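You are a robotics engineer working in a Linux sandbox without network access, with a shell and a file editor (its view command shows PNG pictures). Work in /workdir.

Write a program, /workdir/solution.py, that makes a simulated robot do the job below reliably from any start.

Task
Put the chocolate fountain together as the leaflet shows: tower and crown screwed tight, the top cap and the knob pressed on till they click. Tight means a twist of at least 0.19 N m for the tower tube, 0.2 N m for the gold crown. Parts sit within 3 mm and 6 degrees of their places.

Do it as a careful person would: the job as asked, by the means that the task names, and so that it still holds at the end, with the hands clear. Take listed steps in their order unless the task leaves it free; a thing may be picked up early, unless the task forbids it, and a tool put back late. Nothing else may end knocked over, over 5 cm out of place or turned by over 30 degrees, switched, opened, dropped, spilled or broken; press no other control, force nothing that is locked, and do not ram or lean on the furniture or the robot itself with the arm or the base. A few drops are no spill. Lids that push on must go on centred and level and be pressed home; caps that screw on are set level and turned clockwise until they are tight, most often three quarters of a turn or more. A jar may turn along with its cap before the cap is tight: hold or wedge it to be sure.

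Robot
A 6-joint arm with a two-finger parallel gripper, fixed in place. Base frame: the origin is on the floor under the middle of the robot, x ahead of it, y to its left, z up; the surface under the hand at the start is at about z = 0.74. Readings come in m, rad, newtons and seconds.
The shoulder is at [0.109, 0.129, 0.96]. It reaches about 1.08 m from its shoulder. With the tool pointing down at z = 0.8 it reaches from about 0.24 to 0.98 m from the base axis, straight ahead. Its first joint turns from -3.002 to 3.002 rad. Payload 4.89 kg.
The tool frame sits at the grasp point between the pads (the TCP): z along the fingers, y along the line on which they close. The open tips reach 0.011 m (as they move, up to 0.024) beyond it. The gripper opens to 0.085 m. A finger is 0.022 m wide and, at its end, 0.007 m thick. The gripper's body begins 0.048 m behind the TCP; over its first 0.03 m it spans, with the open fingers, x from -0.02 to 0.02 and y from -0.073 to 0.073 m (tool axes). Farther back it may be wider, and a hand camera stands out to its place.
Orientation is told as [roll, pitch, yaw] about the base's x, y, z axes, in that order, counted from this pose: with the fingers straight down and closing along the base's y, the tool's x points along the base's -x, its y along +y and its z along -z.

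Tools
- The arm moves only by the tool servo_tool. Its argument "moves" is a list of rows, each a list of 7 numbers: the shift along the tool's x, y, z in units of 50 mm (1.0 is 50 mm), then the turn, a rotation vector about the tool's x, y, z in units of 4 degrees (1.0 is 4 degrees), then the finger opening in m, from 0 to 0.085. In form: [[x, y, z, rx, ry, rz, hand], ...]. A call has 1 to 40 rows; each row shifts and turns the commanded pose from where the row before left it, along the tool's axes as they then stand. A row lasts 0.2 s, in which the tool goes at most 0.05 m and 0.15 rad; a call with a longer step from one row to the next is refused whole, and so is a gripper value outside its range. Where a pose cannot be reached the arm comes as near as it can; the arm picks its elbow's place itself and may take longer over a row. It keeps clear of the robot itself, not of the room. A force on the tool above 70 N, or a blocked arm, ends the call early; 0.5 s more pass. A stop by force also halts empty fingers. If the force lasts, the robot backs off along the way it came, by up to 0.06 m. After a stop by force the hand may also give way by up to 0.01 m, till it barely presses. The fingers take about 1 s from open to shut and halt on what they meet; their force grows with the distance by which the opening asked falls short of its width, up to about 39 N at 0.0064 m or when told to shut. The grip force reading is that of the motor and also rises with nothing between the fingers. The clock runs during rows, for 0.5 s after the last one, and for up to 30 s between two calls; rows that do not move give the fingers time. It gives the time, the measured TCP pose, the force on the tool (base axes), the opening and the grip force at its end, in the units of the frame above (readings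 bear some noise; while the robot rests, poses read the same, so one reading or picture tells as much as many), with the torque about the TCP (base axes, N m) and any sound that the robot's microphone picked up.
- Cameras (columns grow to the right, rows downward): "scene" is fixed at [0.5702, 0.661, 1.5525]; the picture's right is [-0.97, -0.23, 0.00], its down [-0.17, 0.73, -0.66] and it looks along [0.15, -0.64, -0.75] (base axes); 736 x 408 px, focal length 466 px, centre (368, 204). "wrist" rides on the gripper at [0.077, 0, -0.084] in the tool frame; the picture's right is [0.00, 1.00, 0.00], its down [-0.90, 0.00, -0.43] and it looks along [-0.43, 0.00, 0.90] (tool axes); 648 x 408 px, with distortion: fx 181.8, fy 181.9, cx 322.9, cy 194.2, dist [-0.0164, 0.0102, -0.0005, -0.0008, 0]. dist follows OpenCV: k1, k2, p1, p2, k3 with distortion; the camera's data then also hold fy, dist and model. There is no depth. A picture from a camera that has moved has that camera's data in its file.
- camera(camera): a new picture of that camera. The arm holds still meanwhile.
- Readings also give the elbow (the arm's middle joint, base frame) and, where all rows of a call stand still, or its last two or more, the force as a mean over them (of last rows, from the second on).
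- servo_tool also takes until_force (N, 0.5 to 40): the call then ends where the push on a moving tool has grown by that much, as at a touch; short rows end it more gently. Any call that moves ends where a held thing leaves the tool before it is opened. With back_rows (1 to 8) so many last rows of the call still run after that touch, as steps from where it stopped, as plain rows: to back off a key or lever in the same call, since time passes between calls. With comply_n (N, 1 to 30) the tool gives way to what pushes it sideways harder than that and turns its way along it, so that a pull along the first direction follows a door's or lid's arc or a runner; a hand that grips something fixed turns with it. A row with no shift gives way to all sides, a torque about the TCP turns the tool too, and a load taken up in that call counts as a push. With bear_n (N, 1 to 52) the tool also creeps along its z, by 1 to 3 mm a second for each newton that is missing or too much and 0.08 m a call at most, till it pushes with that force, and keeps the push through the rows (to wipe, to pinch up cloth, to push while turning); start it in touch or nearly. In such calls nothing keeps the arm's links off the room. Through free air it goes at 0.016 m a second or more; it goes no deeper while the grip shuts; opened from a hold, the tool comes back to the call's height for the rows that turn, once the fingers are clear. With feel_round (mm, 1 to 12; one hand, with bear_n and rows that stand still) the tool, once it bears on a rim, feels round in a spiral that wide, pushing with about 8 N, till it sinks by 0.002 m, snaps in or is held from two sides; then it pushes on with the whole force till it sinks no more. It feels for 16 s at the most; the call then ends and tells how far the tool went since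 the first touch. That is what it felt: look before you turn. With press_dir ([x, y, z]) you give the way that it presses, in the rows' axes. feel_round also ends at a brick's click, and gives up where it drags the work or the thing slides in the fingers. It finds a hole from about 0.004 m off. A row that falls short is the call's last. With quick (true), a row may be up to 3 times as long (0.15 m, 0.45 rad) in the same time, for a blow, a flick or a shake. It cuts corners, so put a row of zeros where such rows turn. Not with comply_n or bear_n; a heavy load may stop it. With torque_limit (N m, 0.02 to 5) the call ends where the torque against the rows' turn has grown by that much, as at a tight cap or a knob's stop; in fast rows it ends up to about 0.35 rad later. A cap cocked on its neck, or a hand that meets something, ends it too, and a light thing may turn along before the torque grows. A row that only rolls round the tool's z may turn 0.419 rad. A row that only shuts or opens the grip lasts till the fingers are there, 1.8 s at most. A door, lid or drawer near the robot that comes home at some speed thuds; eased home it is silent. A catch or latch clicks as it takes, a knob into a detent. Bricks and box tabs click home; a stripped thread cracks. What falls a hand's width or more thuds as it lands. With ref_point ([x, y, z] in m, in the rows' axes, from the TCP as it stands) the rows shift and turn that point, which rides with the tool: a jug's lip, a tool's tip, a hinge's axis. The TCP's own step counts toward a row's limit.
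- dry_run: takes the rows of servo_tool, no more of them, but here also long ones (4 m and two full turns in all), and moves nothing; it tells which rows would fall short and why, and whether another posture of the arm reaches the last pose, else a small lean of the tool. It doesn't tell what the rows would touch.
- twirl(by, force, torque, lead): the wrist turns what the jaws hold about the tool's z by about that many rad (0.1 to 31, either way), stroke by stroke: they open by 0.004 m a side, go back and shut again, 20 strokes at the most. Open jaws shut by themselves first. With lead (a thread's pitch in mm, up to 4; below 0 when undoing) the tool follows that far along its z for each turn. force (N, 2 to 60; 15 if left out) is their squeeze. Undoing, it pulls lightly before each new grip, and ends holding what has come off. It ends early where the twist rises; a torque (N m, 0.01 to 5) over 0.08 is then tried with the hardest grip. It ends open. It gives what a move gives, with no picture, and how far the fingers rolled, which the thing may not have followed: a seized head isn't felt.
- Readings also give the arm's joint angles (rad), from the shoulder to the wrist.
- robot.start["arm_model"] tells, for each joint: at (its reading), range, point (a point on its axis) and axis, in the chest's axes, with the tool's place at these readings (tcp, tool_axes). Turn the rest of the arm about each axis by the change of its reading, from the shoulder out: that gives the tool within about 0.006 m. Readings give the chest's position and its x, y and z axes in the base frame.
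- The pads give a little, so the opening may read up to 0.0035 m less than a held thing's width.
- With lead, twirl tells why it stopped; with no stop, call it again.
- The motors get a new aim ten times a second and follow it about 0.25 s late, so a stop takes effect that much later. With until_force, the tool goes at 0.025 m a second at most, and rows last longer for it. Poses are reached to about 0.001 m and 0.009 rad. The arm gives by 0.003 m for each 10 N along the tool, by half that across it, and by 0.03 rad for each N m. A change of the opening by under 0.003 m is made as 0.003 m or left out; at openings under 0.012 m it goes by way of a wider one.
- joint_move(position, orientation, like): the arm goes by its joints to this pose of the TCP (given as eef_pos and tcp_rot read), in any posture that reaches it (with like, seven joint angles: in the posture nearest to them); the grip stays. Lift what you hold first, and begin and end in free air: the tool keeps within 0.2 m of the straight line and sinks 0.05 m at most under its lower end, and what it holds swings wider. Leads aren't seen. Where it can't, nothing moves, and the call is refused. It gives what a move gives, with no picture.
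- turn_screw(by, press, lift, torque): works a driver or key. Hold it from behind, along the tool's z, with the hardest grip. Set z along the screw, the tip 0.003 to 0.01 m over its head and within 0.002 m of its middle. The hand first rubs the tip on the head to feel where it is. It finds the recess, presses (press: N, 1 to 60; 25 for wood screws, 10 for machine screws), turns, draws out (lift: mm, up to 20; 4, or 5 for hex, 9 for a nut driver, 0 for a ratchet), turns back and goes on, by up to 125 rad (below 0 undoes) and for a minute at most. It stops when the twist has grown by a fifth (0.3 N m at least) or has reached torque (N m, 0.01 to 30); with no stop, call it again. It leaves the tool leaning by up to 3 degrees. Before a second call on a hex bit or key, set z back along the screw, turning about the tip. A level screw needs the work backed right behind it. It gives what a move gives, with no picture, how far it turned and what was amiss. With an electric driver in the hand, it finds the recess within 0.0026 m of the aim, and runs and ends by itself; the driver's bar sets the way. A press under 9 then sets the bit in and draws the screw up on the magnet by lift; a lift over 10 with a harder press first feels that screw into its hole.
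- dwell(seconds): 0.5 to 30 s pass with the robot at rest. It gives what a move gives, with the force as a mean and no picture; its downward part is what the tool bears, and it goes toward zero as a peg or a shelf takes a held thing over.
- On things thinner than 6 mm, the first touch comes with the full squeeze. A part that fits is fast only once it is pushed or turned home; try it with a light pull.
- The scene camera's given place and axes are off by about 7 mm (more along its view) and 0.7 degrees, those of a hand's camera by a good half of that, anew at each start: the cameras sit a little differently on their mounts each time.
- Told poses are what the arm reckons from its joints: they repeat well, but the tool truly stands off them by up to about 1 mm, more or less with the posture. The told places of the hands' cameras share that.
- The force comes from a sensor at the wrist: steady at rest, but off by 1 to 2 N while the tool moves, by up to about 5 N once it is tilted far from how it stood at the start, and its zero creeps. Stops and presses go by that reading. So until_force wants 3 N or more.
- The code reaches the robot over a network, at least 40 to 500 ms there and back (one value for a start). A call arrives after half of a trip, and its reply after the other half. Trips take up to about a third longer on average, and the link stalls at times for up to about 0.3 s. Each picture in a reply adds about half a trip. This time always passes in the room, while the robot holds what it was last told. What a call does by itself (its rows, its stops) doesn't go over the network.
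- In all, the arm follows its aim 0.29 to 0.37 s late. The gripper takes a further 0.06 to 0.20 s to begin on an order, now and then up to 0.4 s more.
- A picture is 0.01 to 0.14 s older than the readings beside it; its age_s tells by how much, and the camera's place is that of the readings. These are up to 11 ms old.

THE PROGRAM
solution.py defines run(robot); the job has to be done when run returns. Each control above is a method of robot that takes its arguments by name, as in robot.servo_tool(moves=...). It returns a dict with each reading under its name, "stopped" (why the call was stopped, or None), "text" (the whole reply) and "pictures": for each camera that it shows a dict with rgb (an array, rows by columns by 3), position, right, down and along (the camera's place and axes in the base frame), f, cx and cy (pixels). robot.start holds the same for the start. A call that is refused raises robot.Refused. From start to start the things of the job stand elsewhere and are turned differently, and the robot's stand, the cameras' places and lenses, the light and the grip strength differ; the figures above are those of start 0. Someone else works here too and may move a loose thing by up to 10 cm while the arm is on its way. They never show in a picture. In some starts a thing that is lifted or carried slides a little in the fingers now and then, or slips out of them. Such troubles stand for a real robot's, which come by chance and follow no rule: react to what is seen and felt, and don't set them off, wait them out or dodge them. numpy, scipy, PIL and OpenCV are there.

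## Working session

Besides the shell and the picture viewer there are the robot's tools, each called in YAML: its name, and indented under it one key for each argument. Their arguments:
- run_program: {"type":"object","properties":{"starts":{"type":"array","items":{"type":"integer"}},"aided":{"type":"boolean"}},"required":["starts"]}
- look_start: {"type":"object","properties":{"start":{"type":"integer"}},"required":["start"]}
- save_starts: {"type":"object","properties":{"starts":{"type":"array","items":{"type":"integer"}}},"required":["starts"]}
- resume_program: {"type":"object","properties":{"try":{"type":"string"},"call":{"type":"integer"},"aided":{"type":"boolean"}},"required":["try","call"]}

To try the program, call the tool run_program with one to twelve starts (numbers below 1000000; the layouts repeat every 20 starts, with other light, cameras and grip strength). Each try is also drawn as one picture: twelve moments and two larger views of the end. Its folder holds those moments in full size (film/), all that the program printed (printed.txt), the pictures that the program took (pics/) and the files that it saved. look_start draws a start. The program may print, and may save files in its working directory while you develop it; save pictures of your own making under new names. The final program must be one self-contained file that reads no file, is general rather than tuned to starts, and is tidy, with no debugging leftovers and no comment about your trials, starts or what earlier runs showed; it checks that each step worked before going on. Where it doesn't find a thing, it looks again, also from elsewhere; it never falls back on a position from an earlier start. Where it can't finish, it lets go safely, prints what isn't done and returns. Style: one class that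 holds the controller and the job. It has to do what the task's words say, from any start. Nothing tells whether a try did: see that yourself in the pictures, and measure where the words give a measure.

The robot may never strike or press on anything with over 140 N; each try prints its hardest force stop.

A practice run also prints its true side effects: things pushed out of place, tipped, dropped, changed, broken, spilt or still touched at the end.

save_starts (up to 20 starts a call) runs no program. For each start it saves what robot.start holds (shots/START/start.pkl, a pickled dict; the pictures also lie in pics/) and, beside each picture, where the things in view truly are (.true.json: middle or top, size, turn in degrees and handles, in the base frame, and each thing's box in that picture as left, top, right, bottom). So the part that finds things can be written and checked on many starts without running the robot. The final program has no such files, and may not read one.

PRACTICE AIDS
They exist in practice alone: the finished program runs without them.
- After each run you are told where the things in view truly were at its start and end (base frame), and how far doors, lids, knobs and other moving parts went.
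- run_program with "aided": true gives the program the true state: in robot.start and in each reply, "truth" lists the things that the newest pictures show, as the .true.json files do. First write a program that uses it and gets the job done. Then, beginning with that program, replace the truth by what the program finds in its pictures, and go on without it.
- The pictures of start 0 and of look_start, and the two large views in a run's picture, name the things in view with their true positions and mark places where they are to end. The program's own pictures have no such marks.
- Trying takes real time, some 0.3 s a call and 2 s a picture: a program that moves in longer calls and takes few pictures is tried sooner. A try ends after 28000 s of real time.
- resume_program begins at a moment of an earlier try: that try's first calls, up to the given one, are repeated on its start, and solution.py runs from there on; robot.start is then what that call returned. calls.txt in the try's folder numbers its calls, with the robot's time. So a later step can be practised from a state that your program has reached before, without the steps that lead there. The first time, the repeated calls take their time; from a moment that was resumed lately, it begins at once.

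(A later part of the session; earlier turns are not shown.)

```bash
cd /workdir && sed -n 860,1300p dev/fountain.py
```

```text
            cost += 6 * Rotation.from_matrix(liked.T @ rot).magnitude()
        for seen in earlier:
            cost += np.square(np.maximum(0.7 - angle_between(back, self.eye(seen)[0] - target), 0) / 0.25)
        order = np.flatnonzero(self.allowed(q))
        order = order[np.argsort(cost[order])]
        return q[order], back[order]

    def peer(self, target, span, earlier=(), liked=None, skip=(), slant=0.0):
        """Takes the hand camera to about span from a point and returns its view, or None.

        It looks at about that slant from the vertical if it can, and from another side than the
        earlier views did. liked is the tool's preferred turn. The things in skip may be in the line of sight.
        """
        q, back = self.viewpoints(target, span, earlier, liked, slant)
        balls, failures = self.moving_balls() if self.held else hand_balls(OPEN), 0
        for some in batches(len(q), 60):
            sight = target + back[some, None] * np.linspace(0.15, 1, 30)[:, None]
            clear = self.gaps(q[some], balls) > 0.015
            for name, body in self.things.items():
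                if name not in skip:
                    clear &= distance(body, sight).min(1) > 0.006
            for posture in q[some][clear][:3]:
                if self.travel(posture, None if self.held else OPEN):
                    return self.look()
                failures += 1
            if failures > 8:
                break
        return None

    def circle_bowl(self, turns):
        """Views of the bowl with the hand at the given yaws and leans, in degrees."""
        bowl = self.things['bowl']
        facing = about('z', np.arctan2(*(bowl.pos[1::-1] - ARM_FOOT[::-1])))
        rots = [facing @ about('z', yaw * DEG) @ DOWNWARD @ about('y', lean * DEG) for yaw, lean in turns]
        views = [self.peer(bowl.pos + RIM * UP, 0.23, liked=rot, skip=self.done) for rot in rots]
        return [seen for seen in views if seen]

    def find_base(self):
        """Finds the bowl and the leaflet, measures the bowl from all round and returns these views.

        If the fixed camera doesn't show the bowl well, the arm swings aside for another picture.
        """
        scene, first = self.view(self.robot.start['pictures']['scene'], False), self.joints
        for swing in (0, 0.5, -0.5):
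            if swing:
                self.travel(first + [swing, -0.2, 0, -0.2, 0, 0])
                scene = self.look('scene')
            bowl = self.spot_bowl(scene)
            if bowl and bowl.score > (0.3 if swing < 0 else 0.45):
                self.things['bowl'] = bowl
                self.things['leaflet'] = self.spot_leaflet([scene])
                self.note('scene bowl %.2f leaflet %.2f' % (bowl.score, self.things['leaflet'].score))
                views = self.circle_bowl(((0, 35), (-80, 0), (0, -20), (80, 0), (150, 0)))
                if self.solve_mount(views):
                    return views
        raise Unfinished('the base was not found')

    def base_stands(self, seen):
        """Whether a picture leaves no doubt that the bowl is still where it was."""
        bowl, (seen,) = self.things['bowl'], self.without([seen], [self.in_hand()])
        fitted = self.fit(bowl, [seen], STANDING)
        shown = self.project(seen, self.outline(bowl, seen)[0])[1].sum()
        self.note('bowl %.2f n %d moved %s' % (fitted.score, shown, ((fitted.pos - bowl.pos) / MM).round(1)))
        return shown < 60 or fitted.score > 0.2 and np.linalg.norm((fitted.pos - bowl.pos)[:2]) < 0.003

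    def follow_base(self):
        """Measures the base again; what is on it goes along."""
        old, views = self.things['bowl'].pos.copy(), self.circle_bowl(((0, 0), (-70, 0), (70, 0)))
        spread = [0.02, 0.02, 1e-4, 1e-4, 1e-4, 1e-4]
        bowl = self.best_upright('bowl', views, self.grid(old, (0.13, 0.13), 0.003), 0.0, 1, spread)
        self.note('FOLLOW BASE %.2f %s' % (bowl.score, ((bowl.pos - old) / MM).round(1)))
        if bowl.score > 0.35:
            self.displace('bowl', (bowl.pos - old) * [1, 1, 0])
            if np.linalg.norm(bowl.pos - old) > 0.005:
                self.things['control box'] = self.spot_box(views)

    def follow_leaflet(self):
        """Measures the leaflet again."""
        leaflet, views = self.things['leaflet'], []
        for side in (-0.1, 0.1):
            views += filter(None, [self.peer(leaflet.pos + leaflet.rot @ [0.09, side, 0.17], 0.3, skip=self.things)])
        fitted = self.fit_leaflet(views) if views else leaflet
        self.note('FOLLOW LEAFLET %.2f %s' % (self.score(fitted, views), ((fitted.pos - leaflet.pos) / MM).round(1)))
        if self.score(fitted, views) > 0.35 and np.linalg.norm(middle(fitted) - middle(leaflet)) > 0.012:
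            self.things['leaflet'] = fitted

    def find_pin(self):
        """Measures how the base is turned by the pin that takes the knob."""
        box, views = self.things['control box'], []
        self.tag = 'box'
        for _ in range(2):
            views += filter(None, [self.peer(self.seat('knob'), 0.16, views, skip=['control box'])])
        yaws = heading(box.rot) + np.arange(-10, 10, 0.25) * DEG
        places = box.pos + np.vstack([about('z', yaws) @ [off - KNOB_OFFSET, 0, 0.032] for off in (-MM, 0, MM)])
        pin = self.best_upright('pin', views, places, 0.0, 0, [0.002, 0.002, 0.001, 1e-4, 1e-4, 1e-4], 1)
        self.note('pin %.2f %s' % (pin.score, ((pin.pos - self.seat('knob')) @ box.rot / MM).round(1)))
        if pin.score > 0.35:
            box.rot = about('z', np.arctan2(*(box.pos - pin.pos)[1::-1]))

    def solve_mount(self, views):
        """Fits the bowl's place and the hand camera's seat on its mount; tells whether the views allowed that."""
        places = self.grid(self.things['bowl'].pos, (0.12, 0.12), 0.004)
        equations = [np.diag([0, 0, 0.5, 0.2, 0.2, 0.2, 0.1, 0.1, 0.1])]
        values = [np.eye(9)[2] * 0.5 * (TABLE + RIM)]
        for seen in views:
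            spread = [0.02, 0.02, 0.02, 0.01, 0.01, 1e-4]
            bowl = self.best_upright('bowl', [seen], places, 0.0, 2, spread, 1)
            near = self.grid(bowl.pos, (0.012, 0.012), 0.0015) + np.arange(-0.018, 0.02, 0.003)[:, None, None] * UP
            bowl = self.best_upright('bowl', [seen], near, 0.0, 0, spread, 1)
            if bowl.score > 0.6:
                centre = bowl.pos + RIM * bowl.rot[:, 2]
                levers = np.cross(centre - seen.told_pos, seen.told_rot.T).T
                equations.append(np.c_[np.eye(3), -seen.told_rot, levers])
                values.append(centre)
        if len(values) < 4:
            return False
        solution = np.linalg.lstsq(np.vstack(equations), np.concatenate(values), rcond=None)[0]
        self.mount = solution[3:]
        self.things['bowl'] = thing('bowl', solution[:3] - RIM * UP)
        self.adjust([self.things['bowl']], views, STANDING, (2, 1.5, 1.2, 1.2), calibrate=True)
        basin = self.things['bowl'].pos + np.array(around(78, 80, 24)) * MM
        steel = np.median(np.vstack([self.pick(seen.rgb, self.project(seen, basin)[0]) for seen in views]), 0)
        self.balance = steel.mean() / steel * [1.02, 1, 0.98]
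        return True

    def without(self, views, bodies):
        """Copies of views in which the given things are blanked out."""
        copies = []
        for seen in views:
            free, (eye, facing) = seen.free.copy(), self.eye(seen)
            for body in bodies:
                points = surface(body)
                pixels = self.project(seen, points[(points - eye) @ facing[:, 2] > 0.02])[0]
                if len(pixels) > 2:
                    hull = cv2.convexHull(np.c_[pixels.real, pixels.imag].round().astype(np.int32))
                    cv2.fillConvexPoly(free, hull, 0)
            copies.append(Record(**{**vars(seen), 'free': free}))
        return copies

    def overview(self, wide=False):
        """Views of the table on both sides of the base, or else round it and farther out."""
        box = self.things['control box']
        if wide:
            spots = [(-0.18, 0.4), (0.1, 0.45), (0.16, 0.05), (0.16, -0.1), (0.1, -0.45), (-0.18, -0.4),
                     (-0.2, -0.12), (0, 0), (-0.2, 0.12)]
        else:
            spots = [(-0.06, 0.16), (-0.06, 0.33), (0.1, 0.33), (0.1, 0.16),
                     (0.1, -0.15), (0.1, -0.32), (-0.06, -0.32), (-0.06, -0.15)]
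        low = self.things.keys() - {'leaflet'}
        views = [self.peer(box.pos + box.rot @ [x, y, 0.02], 0.3, skip=low) for x, y in spots]
        return [seen for seen in views if seen]

    # ------------------------------------------------------------------ finding the parts

    def nearest(self, views, point, count):
        """The views that show a point largest."""
        views = [seen for seen in views if self.project(seen, point[None])[1][0]]
        return sorted(views, key=lambda seen: np.linalg.norm(self.eye(seen)[0] - point) / seen.lens[0, 0])[:count]

    def busy(self, views, places, colour, share):
        """The given share of the places round which the pictures have the most edges and most of a colour."""
        edges = count = tinted = 0
        spots = places + (self.ground(places, ['bowl']) + 0.02 - places[:, 2])[:, None] * UP
        for seen in views:
            pixels, visible = self.project(seen, spots)
            blur = 0.012 * seen.lens[0, 0] / (self.eye(seen)[0][2] - self.table)
            edges = edges + self.pick(cv2.GaussianBlur(np.abs(seen.edges), (0, 0), blur), pixels) * visible
            count = count + visible
            if colour:
                rows, columns = np.indices(seen.free.shape)
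                tint = self.tint(seen, columns + 1j * rows, colour) * seen.free
                tinted = tinted + self.pick(cv2.GaussianBlur(tint, (0, 0), blur), pixels) * visible
        merit = edges / (count + 0.5) * (0.05 + tinted / (count + 0.5))
        return places[np.argsort(-merit)[:int(share * len(places))]]

    def ground(self, points, names):
        """The height of the table, or of the named upright things, under points."""
        height = np.full(points.shape[:-1], self.table)
        for name in names:
            body = self.things[name]
            form, local = body.shape, (points - body.pos) @ body.rot
            across = local[..., 0] if form.half_width else np.hypot(local[..., 0], local[..., 1])
            top = form.tops[np.clip((across - form.low[0]) / CELL, 0, len(form.tops) - 1).astype(int)]
            over = np.abs(local[..., 1]) <= (form.half_width or 1)
            height = np.maximum(height, body.pos[2] + np.where(over, top, -1))
        return height

    def resting(self, kind, places, turns):
        """The poses of a part that rests with its middle over each of the places, at each of the turns."""
        form = SHAPES[kind]
        skin = (form.skin[::1 + len(form.skin) // 40] - form.middle) @ turns.transpose(0, 2, 1)
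        points = places[:, None, None] * [1, 1, 0] + skin
        inside = np.linalg.norm((places - self.things['bowl'].pos)[:, :2], axis=1) < 0.085
        heights = self.ground(points, BOARDS + ['control box'])
        heights[inside] = self.ground(points[inside], ['bowl'] + [name for name in self.done if 'tier' in name])
        lifts = heights - skin[..., 2]
        levels = (lifts.max(2) + np.percentile(lifts, 90, axis=2)) / 2
        centres = places[:, None] * [1, 1, 0] + levels[..., None] * UP
        return (centres - turns @ form.middle).reshape(-1, 3), np.tile(turns, (len(places), 1, 1))

    def afloat(self, body):
        """How far a loose part is from touching what would bear it, or how deep it is in it."""
        points = surface(body)
        fixed = [self.things[name] for name in BASE + BOARDS + self.done]
        return abs(min(points[:, 2].min() - self.table, *(distance(other, points).min() for other in fixed)))

    def rate(self, body, views):
        """Gives a fitted part its merit: its likeness, less if it floats or is tipped over."""
        tipped = body.shape.height < 0.1 and body.rot[2, 2] < 0.7
        floats = ramp(self.afloat(body), 0.0015, 0.006)
        body.merit = self.likeness(body, views) * (1 - 0.25 * floats) * (1 - 0.15 * tipped)
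        return body

    def refine(self, guess, views):
        """A loose part's best pose near a guess."""
        form, views = guess.shape, self.nearest(views, middle(guess), 6)
        long = form.height > 0.1
        lean = (8 if long or guess.rot[2, 2] < 0.7 else 28) * DEG
        pivot = np.array([0, 0, form.height * (0.5 if long else 0.8)])
        leans = [(0, 0, 0)] + sum((around(lean * k / 4, 0, 4 * k + 2) for k in range(1, 5)), [])
        shifts = MM * np.array(list(product((-3, 0, 3), (-3, 0, 3), range(-12, 13, 3) if long else range(-6, 7, 3))))
        shifts = shifts @ guess.rot.T if long else shifts
        rot = np.tile(guess.rot @ turn(leans), (len(shifts), 1, 1))
        pos = guess.pos + guess.rot @ pivot + np.repeat(shifts, len(leans), 0) - rot @ pivot
        scores = self.sweep(guess.kind, views, pos, rot, 1).reshape(len(shifts), -1)
        starts = {scores[:, 0].argmax() * len(leans), *np.argsort(-scores, axis=None)[:12 if long else 6:3]}
        fits = [self.fit(thing(guess.kind, pos[k], rot[k]), views, LOOSE, (2.5, 2, 1.5, 1.2)) for k in starts]
        return max((self.rate(body, views) for body in fits), key=lambda body: body.merit)

    def polish(self, guess, views):
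        """A loose part's best pose in close views. Lying, it is tried both ways round; leaning, also upright."""
        guesses = [guess, flipped(guess)] if abs(guess.rot[2, 2]) < 0.4 else [guess]
        fits = [self.refine(body, views) for body in guesses]
        fits += [self.refine(body, views) for body in fits]
        if fits[-1].rot[2, 2] > 0.9:
            pos, rot = self.resting(guess.kind, middle(fits[-1])[None], upright(fits[-1].rot)[None])
            standing = self.fit(thing(guess.kind, pos[0], rot[0]), views, STANDING, (2, 1.5, 1.2))
            fits.append(self.rate(self.fit(standing, views, LOOSE, (1, 1)), views))
        return max(fits, key=lambda body: body.merit * body.score)

    def candidates(self, kind, views, places, tilt, count):
        """Fitted poses of a part, tilted by about so much, at the places that look most like it."""
        long = SHAPES[kind].height > 0.1
        yaws = np.arange(0, 360, 360 if abs(np.sin(tilt)) < 0.1 else 6 if long else 20) * DEG
        turns = about('z', yaws) @ about('y', tilt)
        poses = [self.resting(kind, places[some], turns) for some in batches(len(places), BATCH // len(turns))]
        pos, rot = map(np.concatenate, zip(*poses))
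        centres, scores, found = pos + rot @ SHAPES[kind].middle, self.sweep(kind, views, pos, rot, 1.5), []
        for _ in range(min(count, len(scores))):
            best = scores.argmax()
            found.append(self.refine(thing(kind, pos[best], rot[best]), views))
            parallel = rot[:, :, 2] @ rot[best, :, 2] > 0.7 + 0.2 * long
            scores[parallel & (np.linalg.norm(centres - centres[best], axis=1) < 0.015)] = -1
        return found

    def search(self, name, views, centre, half, tilts, taken=()):
        """Fits of a part in a rectangle of the table, the likeliest first, away from the things in taken."""
        kind, found = PARTS[name].kind, []
        long, colour = kind in PEGS, SHAPES[kind].colour
        clear = self.without(views, [self.things[fixed] for fixed in BASE + ['leaflet']])
        for tilt in tilts:
            lying = abs(np.sin(tilt)) > 0.1
            pitch = 0.003 if not lying else 0.008 if kind == 'tube' else 0.004
            share = 0.3 if kind == 'tube' else 0.06 if lying else 0.15
            places = self.grid(centre, half, pitch, self.things['control box'].rot)
            places = places[vacant(places, taken)]
            inside = np.linalg.norm((places - self.things['bowl'].pos)[:, :2], axis=1) < 0.085
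            for shown, some in ((clear, places[~inside]), (views, places[inside & (len(tilts) > 1)])):
                if len(some) > 3000:
                    some = self.busy(shown, some, None if colour == 'grey' else colour, share)
                if len(some):
                    found += self.candidates(kind, shown, some, tilt, 4 if lying or len(some) > 500 else 2)
        if long:
            board, peg = PEGS[name]
            board = self.things[board]
            found.append(self.refine(thing(name, board.pos + board.rot @ peg, board.rot), clear))
        return sorted((body for body in found if vacant(middle(body), taken)), key=lambda body: -body.merit)

    def take_stock(self, views):
        """Gives each part its likeliest place, the clearest part first."""
        box, best, taken = self.things['control box'], dict.fromkeys(PARTS), []
        while best:
            for name, body in best.items():
                if not body or not vacant(middle(body), taken):
                    best[name] = self.search(name, views, box.pos, WORK_AREA, PARTS[name].tilts[:1], taken)[0]
            name = max(best, key=lambda name: best[name].merit)
            self.things[name] = best.pop(name)
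            taken.append(self.things[name])

    def survey(self):
        """Finds the base, what stands round it and the parts."""
        views = self.find_base()
        bowl = self.things['bowl']
        self.table = bowl.pos[2]
        box = self.things['control box'] = self.spot_box(views)
        views += self.overview()
        self.things['leaflet'] = self.fit_leaflet(views)
        clear = self.without(views, [bowl, self.things['leaflet']])
        boards = [self.spot_board(kind, side, clear) for kind, side in zip(BOARDS, (1, -1))]
        self.adjust([bowl, *boards], views, STANDING, (2, 1.5, 1.2, 1.2, 1.2), calibrate=True)
        self.table = bowl.pos[2]
        box.pos = bowl.pos.copy()
        for board in boards:
            board.pos[2] = self.table
            self.things[board.kind] = board
        for name, (board, peg) in PEGS.items():
            self.things[name + ' peg'] = thing('peg', self.things[board].pos + self.things[board].rot @ peg)
        self.homes = {name: self.things[name].pos.copy() for name in EDGES}
        self.take_stock(views)
        self.floor = self.table

    def others(self, name):
        """The loose parts, but for the named one, that were seen clearly where they are thought to be."""
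        return [self.things[other] for other in PARTS if other != name and other not in self.done
                and getattr(self.things[other], 'merit', 0) > 0.8 * PARTS[other].sure]

    def inspect(self, name, guess):
        """Looks at a place from two sides. Returns the part's best fit there, which keeps the views."""
        views, skip, self.things[name] = [], [name, name + ' peg'] + self.done, guess
        for _ in range(2):
            views += filter(None, [self.peer(middle(guess), 0.16 + guess.shape.reach / 2, views, skip=skip)])
        nearby = self.search(name, views, middle(guess), (0.018, 0.018), PARTS[name].tilts, self.others(name))
        body = max((self.polish(body, views) for body in [guess] + nearby[:1]), key=lambda body: body.merit)
        body.views = views
        colour = self.colouring(body.shape, views, body.pos[None], body.rot[None])[0]
        weakest = min((self.score(body, [seen]) for seen in views), default=0)
        body.trust = min(body.score, weakest / 0.7) * min(colour / 0.55, 1) / PARTS[name].sure
        return body

    def locate(self, name):
        """Measures a loose part, looking round for it if it isn't where it was."""
        last, box = self.things[name], self.things['control box']
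        fits, tried = [self.inspect(name, last)], []
        for stage in range(3):
            if fits[-1].trust >= 1:
                break
            if stage == 0:
                views, centre, half = fits[0].views, middle(last), (0.13, 0.13)
            else:
                views, centre, half = self.overview(wide=stage > 1), box.pos, np.add(WORK_AREA, 0.06 * stage)
            for guess in self.search(name, views, centre, half, PARTS[name].tilts, self.others(name))[:6]:
                fresh = all(np.linalg.norm(middle(guess) - place) > 0.015 for place in tried)
                likely = guess.merit > 0.4 * PARTS[name].sure
                if fresh and likely and len(tried) < 2 * stage + 2 and fits[-1].trust < 1:
                    tried.append(middle(guess))
                    fits.append(self.inspect(name, guess))
        body = self.things[name] = max(fits, key=lambda body: body.trust)
        if body.trust < 0.7:
            raise Unfinished(f'the {name} was not found')

    # ------------------------------------------------------------------ choosing a grasp

    def seat(self, name):
        """Where a part's foot is to be put."""
        box = self.things['control box']
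        return self.things['bowl'].pos + box.rot @ [-KNOB_OFFSET if name == 'knob' else 0, 0, PARTS[name].seat]

    def threaded(self, name):
        """Whether a part stands on its place or over it."""
        body = self.things[name]
        return np.linalg.norm((body.pos - self.seat(name))[:2]) < 0.005 and body.rot[2, 2] > 0.95

    def holds(self, name, awkward):
        """The tool's poses in a part's frame at which the pads pinch it, and what each costs."""
        spec = PARTS[name]
        body, long = thing(spec.kind, np.zeros(3)), spec.kind in PEGS
        for radius, low, price in spec.grips:
            balls = hand_balls(2 * radius + 0.002)
            for lean, shift in product(np.arange(-20, 21) * 7.5 * DEG, (0, 1, -1)):
                rot, corner = DOWNWARD @ about('y', lean), HALF_PAD * (abs(np.sin(lean)) + abs(np.cos(lean)))
                shallow = shift * lean > (44 if long else 74) * DEG
                cost = price + (0.6 if shallow else abs(shift)) + (abs(lean) > 110 * DEG)
                pad = np.array([shift * (corner - 0.006), 0, low + corner])
                pos = pad - rot[:, 2] * (finger_tip(2 * radius) - HALF_PAD)
                if (cost < 1 or awkward) and (distance(body, pos + balls[:, :3] @ rot.T) - balls[:, 3]).min() > -MM:
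                    cost += {'auger': 8, 'tube': 0.3}.get(name, 1.5) * lean ** 2
                    yield Record(pos=pos, rot=rot, lean=lean, width=2 * radius, cost=cost)

    @staticmethod
    def strain(q, gaps, wanted):
        """A cost for postures that are near the arm's limits or near other things."""
        excess = [(0.7 - q[..., 2]) / 0.4, (np.abs(q[..., 5]) - 2.6) / 0.3,
                  (np.abs(q[..., 4] - np.pi / 2) - 0.7) / 0.3, 1.7 * (1 - gaps / wanted)]
        return np.square(np.maximum(excess, 0)).sum(0)

    def way_out(self, name):
        """The shift that takes a part off where it lies without pushing anything."""
        body, spec = self.things[name], PARTS[name]
        if self.threaded(name):
            return (self.table + spec.mouth + HOVER - body.pos[2]) * UP
        ways = np.array([UP] + sum((around(np.sin(a * DEG), np.cos(a * DEG), 12) for a in (25, 45, 65)), []))
        steps, points = np.array([0.1, 0.2, 0.4, 0.7, 1]) * STANDOFF, surface(body)
        cost = 0.002 * angle_between(ways, UP)
        for other, obstacle in self.things.items():
            if other not in (name, name + ' peg'):
                wanted = np.minimum(distance(obstacle, points).min() + 0.2 * steps, 0.1 * steps)
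                later = distance(obstacle, points + ways[:, None, None] * steps[:, None, None]).min(2)
                cost += np.maximum(wanted - later, 0).max(1)
        return STANDOFF * ways[cost.argmin() if body.rot[2, 2] < 0.95 or name not in PEGS else 0]

    def picks(self, name, holds):
        """All ways to take hold of a part and lift it."""
        body, skip, lift, found = self.things[name], [name, name + ' peg'], self.way_out(name), []
        turned = body.rot @ SIDES
        for width in sorted({hold.width for hold in holds}):
            some = [hold for hold in holds if hold.width == width]
            pos = np.concatenate([body.pos + turned @ hold.pos for hold in some])
            rot = np.concatenate([turned @ hold.rot for hold in some])
            left, least = np.arange(len(pos)), np.ones(len(pos))
            for share in (0, 0.5, 1):
                gaps = self.room(pos[left] + share * lift, rot[left], hand_balls(width), skip)
                least[left] = np.minimum(least[left], gaps + 0.002)
                left = left[least[left] > 0.003]
            pos, rot, q = pos[left], rot[left], self.inverse(pos[left], rot[left])
            way_in = pos - np.array([0, 0.3, 0.6, 1])[:, None, None] * STANDOFF * rot[..., 2]
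            openings, costs = width + np.array([0.026, 0.016, 0.009]), []
            for opening, price in zip(openings, (0, 0.4, 1.2)):
                gaps = np.minimum(least[left], self.room(way_in, rot, hand_balls(opening), skip).min(0))
                costs.append(np.where(gaps > 0.002, price + self.strain(q, gaps, 0.01), np.inf))
            costs += 0.1 * np.abs(q - self.joints).sum(1)
            for place, axes in self.mishaps:
                alike = np.abs(rot[..., 1] @ axes[:, 1]) ** 8 * np.maximum(rot[..., 2] @ axes[:, 2], 0) ** 8
                costs += 4 * alike * np.exp(-np.square((pos - place) / 0.02).sum(1))
            for k, posture, cost in zip(left, q, costs.T):
                hold, side = some[k // len(SIDES)], k % len(SIDES)
                if np.isfinite(cost.min()):
                    found.append(Record(hold=hold, side=side, posture=posture, opening=openings[cost.argmin()],
                                        lift=lift, cost=cost.min() + hold.cost))
        return sorted(found, key=lambda pick: pick.cost)

    def placings(self, name, hold):
        """For each side from which a part held that way can be put on: the posture above, the fall and the cost."""
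        spec, frame = PARTS[name], self.things['control box'].rot
        rises, balls = np.linspace(spec.mouth + HOVER - spec.seat, 0, 14), hand_balls(hold.width + 0.008)
        pos, rot = self.seat(name) + frame @ SIDES @ hold.pos, frame @ SIDES @ hold.rot
        path = pos + rises[:, None, None] * UP
        gaps = np.minimum.accumulate(self.room(path, rot, balls, [name]), 0)
        needed = 0.0015 if hold.width < 0.045 and name != 'tube' else 0.004
        lowest = np.maximum((gaps > needed).sum(0) - 1, 0)
        falls, q = rises[lowest], self.inverse(path[0], rot)
        retreat = self.room(path[lowest, np.arange(len(SIDES))] - STANDOFF * rot[..., 2], rot, balls, [name])
```

```bash
cd /workdir && sed -n 1300,1745p dev/fountain.py
```

```text
        retreat = self.room(path[lowest, np.arange(len(SIDES))] - STANDOFF * rot[..., 2], rot, balls, [name])
        cost = self.strain(q, np.minimum(gaps[0], retreat), 0.012)
        cost += np.square(falls / 0.055) + (name == 'tube') * falls / 0.008
        longest = np.clip(spec.mouth - spec.seat - 0.03, 0, 0.12 if self.slack and name in RINGS else 0.06)
        return q, falls, np.where((gaps[0] > needed) & (retreat > needed) & (falls <= longest), cost, np.inf)

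    def rests(self, name):
        """Poses at free spots of the table in which a part may be set down, and what each costs."""
        spec, box = PARTS[name], self.things['control box']
        form, places = SHAPES[spec.kind], self.grid(box.pos, (0.12, 0.42), 0.015, box.rot)
        heights = self.ground(places[:, None] + np.array(around(form.radius + 0.005, 0)), BOARDS)
        places = np.c_[places[:, :2], heights.max(1)][np.ptp(heights, axis=1) < 0.002]
        obstacles = [body for other, body in self.things.items() if other != name and other not in BOARDS]
        room = np.min([distance(body, places + height * UP) for body in obstacles for height in (0.01, 0.08)], 0)
        merit, spots = np.minimum(room, 0.1) - 0.1 * np.linalg.norm(places - self.shoulder, axis=1), []
        for _ in range(6):
            spots.append(places[merit.argmax()])
            merit[np.linalg.norm(places - spots[-1], axis=1) < 0.06] = -1
        tilts = [(0, 0)] + ([] if 'tier' in name else [(-50, 1), (50, 1)] if name == 'cap' else [(-90, 4), (90, 4)])
        turns = np.concatenate([SIDES[::3] @ about('y', tilt * DEG) for tilt, _ in tilts])
        costs = np.tile(np.repeat([cost for _, cost in tilts], len(SIDES[::3])), len(spots))
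        pos, rot = self.resting(spec.kind, np.array(spots), turns)
        points = pos[:, None] + form.skin @ rot.transpose(0, 2, 1)
        clear = np.min([distance(body, points).min(1) for body in obstacles], 0) > 0.015
        return Record(pos=pos[clear], rot=rot[clear], costs=costs[clear])

    def parkings(self, name, hold, rests):
        """For each of the rests: the posture above it with a part held that way, no fall, and the cost."""
        pos, rot = rests.pos + rests.rot @ hold.pos, rests.rot @ hold.rot
        path = np.array([pos + STANDOFF * UP, pos, pos - STANDOFF * rot[..., 2]])
        gaps, q = self.room(path, rot, hand_balls(hold.width + 0.011), [name]).min(0), self.inverse(path[0], rot)
        return q, np.zeros(len(q)), np.where(gaps > 0.002, rests.costs + self.strain(q, gaps, 0.012), np.inf)

    def destination(self, name, pick, rests=None):
        """The best way to put a part on, or down on one of the rests, after that pick; None if there is none."""
        hold = pick.hold
        if not hasattr(hold, 'options'):
            hold.options = self.parkings(name, hold, rests) if rests else self.placings(name, hold)
        postures, falls, costs = hold.options
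        costs = costs + 0.1 * np.nan_to_num(np.abs(postures - pick.posture).sum(1))
        if name == 'auger' and not rests:
            costs[(np.arange(len(SIDES)) - pick.side) % (len(SIDES) // 4) > 0] = np.inf
        if not np.isfinite(costs).any():
            return None
        best = costs.argmin()
        return Record(**dict(vars(pick), cost=pick.cost + costs[best], above=postures[best], fall=falls[best],
                             parks=bool(rests)))

    def options(self, name, awkward=False, parks=False):
        """Ways to pick a part up and put it on, or with parks to set it down elsewhere; the cheapest first."""
        holds = list(self.holds(name, awkward))
        if parks and not any(np.isfinite(self.placings(name, hold)[2]).any() for hold in holds):
            return []
        rests, found = self.rests(name) if parks else None, []
        for pick in self.picks(name, holds):
            if len(found) > 20 and pick.cost > min(plan.cost for plan in found):
                break
            found += filter(None, [self.destination(name, pick, rests)])
        return sorted(found, key=lambda plan: plan.cost)

    def plans(self, name):
        """The easiest ways to handle a part: at once, by way of the table, after making room, or with less margin."""
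        for slack in (0, 0.004, 0.008):
            self.slack = slack
            found = self.options(name) or self.options(name, awkward=True) or self.options(name, True, parks=True)
            if not found and not slack and self.make_room(name):
                found = self.options(name, awkward=True) or self.options(name, True, parks=True)
            if found:
                return found
        raise Unfinished(f'the {name} is out of reach')

    # ------------------------------------------------------------------ making room

    def group(self, name):
        """The names of the things that move with the leaflet or the bowl."""
        return BASE + self.done if name == 'bowl' else [name]

    def displace(self, name, shift):
        """Notes a shift of the leaflet or the bowl."""
        for member in self.group(name):
            self.things[member].pos = self.things[member].pos + shift

    def slides(self, name, shift):
        """Whether the leaflet or the bowl can go along a shift without meeting anything."""
        bodies = [self.things[member] for member in self.group(name)]
        points = np.vstack([surface(body) for body in self.things.values()
                            if not any(body is member for member in bodies)])
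        swept = points - np.linspace(0.1, 1, 20)[:, None, None] * shift
        return all(distance(body, swept).min() > min(0.01, distance(body, points).min() - 0.002) for body in bodies)

    def pinch(self, name, shift):
        """The TCP pose at which to take the top edge of the leaflet or the bowl for a shift; None if there is none."""
        body = self.things[name]
        frames = np.repeat(body.rot @ (SIDES if name == 'bowl' else SIDES[:1]), 2, 0)
        pos = body.pos + frames @ EDGES[name]
        rot = frames @ about('y', 28 * DEG) @ about('z', np.resize([90, -90], len(frames)) * DEG) @ DOWNWARD
        path, gaps = np.array([pos - STANDOFF * rot[..., 2], pos]), 1.0
        for share in (0, 0.5, 1):
            self.displace(name, share * shift)
            gaps = np.minimum(gaps, self.room(path + share * shift, rot, hand_balls(NIP), [name]).min(0))
            self.displace(name, -share * shift)
        cost = self.strain(self.inverse(pos, rot), gaps, 0.015) + np.abs(rot[..., 0] @ unit(shift))
        best = np.where(gaps > 0.003, cost, np.inf).argmin()
        return (pos[best], rot[best]) if gaps[best] > 0.003 else None

    def tow(self, name, goal):
        """Slides the leaflet or the bowl over the table to a place; tells whether it got there."""
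        measure = self.follow_base if name == 'bowl' else self.follow_leaflet
        for _ in range(3):
            measure()
            shift = (goal - self.things[name].pos) * [1, 1, 0]
            if np.linalg.norm(shift) < 0.012:
                return True
            pose = self.slides(name, shift) and self.pinch(name, shift)
            if not pose or not self.travel(self.inverse(pose[0] - STANDOFF * pose[1][:, 2], pose[1]), NIP):
                break
            if self.move(*pose, until_force=5):
                self.grip(0)
                if 0.0015 < self.width < 0.012:
                    self.move(self.pos + shift, until_force=35)
                    self.displace(name, (self.pos - pose[0]) * [1, 1, 0])
            self.note('TOW %s by %s of %s w %.4f F %s' % (name, (self.pos - pose[0]).round(3), shift.round(3), self.width, self.force))
            self.grip(NIP)
            self.move(self.pos - STANDOFF * self.rot[:, 2], step=0.02)
        return False

    def helps(self, name, goals):
        """Whether a part could be put on with the leaflet or the bowl at other places."""
        shifts = {other: goal - self.things[other].pos for other, goal in goals.items()}
        possible = True
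        for other, shift in shifts.items():
            possible = possible and (shift[2] > 1 or self.slides(other, shift) and self.pinch(other, shift))
            self.displace(other, shift)
        possible = possible and self.options(name)
        for other, shift in shifts.items():
            self.displace(other, -shift)
        return bool(possible)

    def make_room(self, name):
        """Slides the leaflet aside, or draws the base nearer, if that brings a part and its place within reach."""
        leaflet, toward = self.things['leaflet'], unit((self.shoulder - self.homes['bowl']) * [1, 1, 0])
        asides = [{'leaflet': self.homes['leaflet'] + leaflet.rot @ [x, way * y, 0]}
                  for y in (0, 0.12, 0.22, 0.32) for x in (0, -0.05) for way in (1, -1)]
        for nearer in [{}] + [{'bowl': self.homes['bowl'] + way * toward} for way in (0.04, 0.08, 0.11)]:
            if self.helps(name, {'leaflet': leaflet.pos + 2 * UP, **nearer}):
                for goals in ({**aside, **nearer} for aside in [{}] + asides):
                    if self.helps(name, goals):
                        return all(self.tow(other, goal) for other, goal in goals.items())
        return False

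    def put_back(self):
        """Returns the base and the leaflet to where they stood."""
        for name, home in reversed(self.homes.items()):
            if np.linalg.norm(home - self.things[name].pos) > 0.02 and not self.tow(name, home):
                print(f'The {name} is not back in its place.')

    # ------------------------------------------------------------------ taking and leaving

    def pick_up(self, name):
        """Takes a part that has just been measured. Returns the plan, or None if the part isn't in the hand."""
        def pose():
            turned = self.things[name].rot @ SIDES[plan.side]
            return self.things[name].pos + turned @ plan.hold.pos, turned @ plan.hold.rot

        known = self.things[name]
        if name == 'auger' and np.linalg.norm(known.pos - self.things['auger peg'].pos) < 0.008:
            known.rot = self.things['tier board'].rot.copy()
        for plan in self.plans(name)[:8]:
            pos, rot = pose()
            if self.travel(self.inverse(pos - STANDOFF * rot[:, 2], rot), plan.opening):
                break
            self.mishaps.append((pos, rot))
        else:
            return None
        self.plan = plan
        seen = self.look()
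        body = self.fit(known, known.views + [seen], [0.003, 0.003, 0.003, 0.05, 0.05, 1e-4], (2, 1.5, 1.2, 1.2))
        self.note('standoff %.2f of %.2f' % (self.score(body, [seen]), known.score))
        if self.score(body, [seen]) < 0.3 * known.score:
            self.mishaps.append((pos, rot))
            return None
        known.pos, known.rot = body.pos, known.rot if name == 'auger' and known.rot[2, 2] > 0.9999 else body.rot
        pos, rot = pose()
        self.move(pos - 0.025 * rot[:, 2], rot)
        if self.move(pos, rot, until_force=5):
            self.settle(pos, rot)
            self.grip(0)
            if abs(self.width - plan.hold.width + 0.0015) < 0.005:
                self.held = thing(known.kind, -plan.hold.pos @ plan.hold.rot, (SIDES[plan.side] @ plan.hold.rot).T)
                del self.things[name]
                if self.move(self.pos + plan.lift, step=0.02, until_force=15):
                    return plan
                self.things[name] = known
                self.move(pos, until_force=7)
            self.held = None
            self.grip(plan.opening)
        self.mishaps.append((pos, rot))
        self.move(pos - STANDOFF * rot[:, 2], step=0.02)
        return None

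    def in_hand(self):
        """The held part in the base frame."""
        return thing(self.held.kind, self.pos + self.rot @ self.held.pos, self.rot @ self.held.rot)

    def measure_held(self, seen):
        """Finds how the part sits between the fingers."""
        known, reaches = self.in_hand(), (2.5, 2, 1.5, 1.2)
        long = known.kind in PEGS
        kept = self.fit(known, [seen], [0.001, 0.0003, 0.001, 0.01 if long else 0.004, 0.04, 0.004], reaches, self.rot)
        angles = np.arange(-24, 25, 1.5 if long else 4) * DEG
        slips = np.array(list(product(np.arange(-9, 10, 1.5) * MM, np.arange(-4, 17, 2) * MM, angles)))
        pinch, twist = self.pos + 0.01 * self.rot[:, 2], turn(slips[:, 2:] * self.rot[:, 1])
        pos, rot = pinch + twist @ (known.pos - pinch) + slips[:, :2] @ self.rot[:, ::2].T, twist @ known.rot
        chances = np.exp(-np.square(slips / [0.02, 0.02, 30 * DEG]).sum(1))
        best = (self.sweep(known.kind, [seen], pos, rot, 0.7) * chances).argmax()
        spread = [0.003, 0.0003, 0.003, 0.01, 0.1, 0.004]
        slid = self.fit(thing(known.kind, pos[best], rot[best]), [seen], spread, reaches, self.rot)
        self.note('kept %.2f %s slid %.2f x%.2f %s' % (kept.score, self.err(kept), slid.score, chances[best], self.err(slid)))
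        body = slid if slid.score * chances[best] > 1.15 * kept.score else kept
        self.held = thing(body.kind, (body.pos - self.pos) @ self.rot, self.rot.T @ body.rot)

    def let_go(self, name=None):
        """Opens the fingers and draws back; a held part is noted where it is left."""
        if self.held:
            self.things[name], self.held = self.in_hand(), None
        self.grip(self.width + 0.011)
        self.move(self.pos - STANDOFF * self.rot[:, 2], step=0.02)

    def park(self, name, plan):
        """Sets the held part down on the table."""
        if not plan.parks:
            del plan.hold.options
            plan = self.destination(name, plan, self.rests(name))
        if plan and self.travel(plan.above):
            self.measure_held(self.look())
            body = self.in_hand()
            if body.rot[2, 2] > 0.9:
                self.move(self.pos, upright(body.rot) @ self.held.rot.T)
        self.set_down(name)

    def set_down(self, name):
        """Lowers the held part till it touches and leaves it there."""
        self.move(self.pos + (self.table - self.pos[2]) * UP, step=0.02, until_force=5)
        self.let_go(name)

    def lose(self, name):
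        """Notes that a part has slipped out, and where it is likely to be."""
        body, self.held = self.in_hand(), None
        self.things[name] = body
        if self.threaded(name):
            body.pos = self.seat(name)
        else:
            landing = body.rot if name in PEGS else upright(body.rot)
            pos, rot = self.resting(body.kind, middle(body)[None], landing[None])
            self.things[name] = thing(body.kind, pos[0], rot[0])
        self.opening = OPEN if self.gaps(self.joints, hand_balls(OPEN), [name]) > 0.005 else 0.0
        self.send(np.zeros((5, 6)))

    # ------------------------------------------------------------------ putting on

    def lower(self, name, fall):
        """Feels the held part down onto its place; tells whether it went on."""
        spec, level = PARTS[name], upright(self.in_hand().rot)
        if name == 'auger':
            off = heading(self.things['control box'].rot.T @ level)
            level = about('z', -((off + np.pi / 4) % (np.pi / 2) - np.pi / 4)) @ level
        rot = level @ self.held.rot.T
        goal = self.seat(name) + fall * UP - rot @ self.held.pos
        self.settle(np.append(goal[:2], self.pos[2]), rot)
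        for poke in POKES:
            if poke.any():
                self.move(self.pos + 0.003 * UP, rot)
                self.move(np.append(goal[:2] + poke, self.pos[2]), rot)
            beyond = np.append(goal[:2] + poke, goal[2] - (0 if fall else 0.005))
            for force in (7, 12):
                through = self.move(beyond, rot, step=0.02, until_force=force)
                short = self.pos[2] - goal[2]
                if short > 0.002 or poke.any() or short < -0.002: self.note(f'{name} short {short / MM:.1f} poke {(poke / MM).round(1)}')
                if through or short < 0.003:
                    return True
                if name == 'auger' and short < 0.0135:
                    return self.key(goal[2])
                if short + fall > spec.caught:
                    break
            else:
                return True
        return False

    def key(self, height):
        """Twists the auger in its socket until it sinks onto the drive, and the TCP to that height."""
        foot, rot = self.in_hand().pos, self.rot
        arm = self.pos - foot
        for angle in np.append(np.arange(7, 50, 7), -np.arange(7, 50, 7)) * DEG:
            pos, axes = foot + about('z', angle) @ arm, about('z', angle) @ rot
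            if self.room(pos + 0.002 * UP, axes, hand_balls(self.width)) > 0.002:
                self.move(self.pos + (pos[2] + 0.0015 - self.pos[2]) * UP)
                self.move(pos + 0.0015 * UP, axes)
                self.move(np.append(pos[:2], height - 0.003), axes, step=0.02, until_force=7)
                self.note(f'key {angle / DEG:.0f} short {(self.pos[2] - height) / MM:.1f}')
                if self.pos[2] - height < 0.003:
                    return True
        return False

    def press(self):
        """Pushes down till something clicks; tells whether it did."""
        for force in (15, 25, 35):
            self.move(self.pos - 0.012 * UP, step=0.002, until_force=force)
            if self.clicked:
                return True
            self.move(self.pos + 0.003 * UP)
        return False

    def put_on(self, name, plan):
        """Carries the held part to its place and leaves it there; tells whether that worked."""
        for attempt in range(2):
            if not self.travel(plan.above):
                break
            seen = self.look()
            self.measure_held(seen)
            if attempt or not self.base_stands(seen):
                self.follow_base()
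                del plan.hold.options
                plan = self.destination(name, plan) or plan
                if not self.travel(plan.above):
                    break
            hover, self.clicked = self.pos[2], False
            if self.lower(name, plan.fall) and (name not in PRESSED or self.press()):
                self.let_go(name)
                body = self.things[name]
                body.pos, body.rot = np.append(self.seat(name)[:2], body.pos[2] - plan.fall), upright(body.rot)
                return True
            self.move(np.append(self.pos[:2], hover), step=0.02)
        self.park(name, plan)
        return False

    def tighten(self, zero):
        """Turns the gripped part on in small steps while it resists; tells whether it came tight."""
        twists = []
        while self.joints[5] < 2.95 and len(twists) < 20:
            self.send(np.array([[0, 0, 0, 0, 0, 0.035]]))
            twists.append(self.torque[2] - zero)
            if twists[-1] > TIGHT or len(twists) > 3 and min(twists[-4:]) > 0.85 * TIGHT:
                self.note('twists %s' % np.round(twists, 2))
                return True
            if len(twists) > 5 and twists[-1] < 0.08:
                break
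        return False

    def screw(self, name):
        """Turns a part clockwise from above; tells whether it sank along its thread and came tight."""
        body, (radius, low, _) = self.things[name], PARTS[name].grips[0]
        pos, first = body.pos + (low + finger_tip(2 * radius)) * UP, body.pos[2]
        q = self.inverse(pos + STANDOFF * UP, DOWNWARD)
        q[5] = -2.9
        if not self.allowed(q) or not self.travel(q, 2 * radius + 0.016):
            raise Unfinished(f'the {name} is out of reach')
        rot, tight = self.forward(q).rot, False
        self.move(pos, rot, until_force=5)
        for _ in range(6):
            self.settle(pos, rot)
            self.send(np.zeros((2, 6)))
            zero = self.torque[2]
            self.grip(0)
            if abs(self.width - 2 * radius) > 0.006:
                break
            while self.joints[5] < 2.6 and not tight:
                count = min(int((2.8 - self.joints[5]) / 0.14), 14)
                rows = np.tile([0, 0, PITCH * 0.14 / (2 * np.pi), 0, 0, 0.14], (count, 1))
                free = self.send(rows, torque_limit=0.1) and self.torque[2] - zero < 0.1
                tight = not free and self.tighten(zero)
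            body.pos[2] += self.pos[2] - pos[2]
            pos[2] = self.pos[2]
            if tight:
                break
            self.grip(2 * radius + 0.012)
            self.send(np.tile([0, 0, 0, 0, 0, (-2.9 - self.joints[5]) / 16], (16, 1)))
        self.let_go()
        self.note('screwed %s by %.1f' % (tight, (first - body.pos[2]) / MM))
        return tight

    def confirm(self, name):
        """Looks from the side whether a part sits as low as it should; if not, notes where it is."""
        kind, goal = PARTS[name].kind, self.seat(name) - SINK.get(name, 0) * UP
        seen = self.peer(goal + SHAPES[kind].middle, 0.19, skip=PARTS, slant=50 * DEG)
        if not seen:
            return True
        rises = np.arange(-0.002, PARTS[name].mouth - PARTS[name].seat + 0.01, 0.001)
        scores = np.array([self.score(thing(kind, goal + rise * UP, self.things[name].rot), [seen]) for rise in rises])
        self.note('confirm %.2f at %.0f, high %.2f at %.0f' % (scores[:6].max(), rises[scores[:6].argmax()] / MM, scores[6:].max(), rises[6 + scores[6:].argmax()] / MM))
        high = scores[6:].max() > 1.3 * scores[:6].max() + 0.1
        self.things[name].pos = goal + high * rises[scores.argmax()] * UP
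        return not high

    def assemble(self, name):
        """Puts one part on, trying again where something goes wrong."""
        self.mishaps = []
        for _ in range(8):
            try:
                self.slack = 0.0
                if name == 'knob':
                    self.find_pin()
                self.locate(name)
                low = self.things[name].pos[2] < self.seat(name)[2] + 0.003
                on = low and self.threaded(name) and name not in PRESSED
                if not on:
                    plan = self.pick_up(name)
                    if plan and plan.parks:
                        self.park(name, plan)
                    elif plan:
                        on = self.put_on(name, plan)
                if on and (name not in SCREWED or self.screw(name)) and self.confirm(name):
                    self.done.append(name)
                    return
            except Slipped:
                self.lose(name)
        raise Unfinished(f'the {name} would not go on')

    def withdraw(self):
        """Leaves what is still in the hand, puts back what was slid aside and takes the hand clear."""
        self.slack = 0.0
        if self.held:
            with suppress(Slipped):
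                self.set_down(self.held.kind)
            self.held = None
        self.put_back()
        if self.done:
            self.peer(self.seat('large tier'), 0.38, skip=self.things)

    def work(self):
        """The whole job."""
        try:
            self.survey()
            for name in PARTS:
                self.assemble(name)
        except (Unfinished, self.robot.Refused) as reason:
            missing = ', '.join(name for name in PARTS if name not in self.done)
            print(f'Stopped: {reason}. Not put on: {missing}.')
        with suppress(self.robot.Refused):
            self.withdraw()


def run(robot):
    Fountain(robot).work()
```

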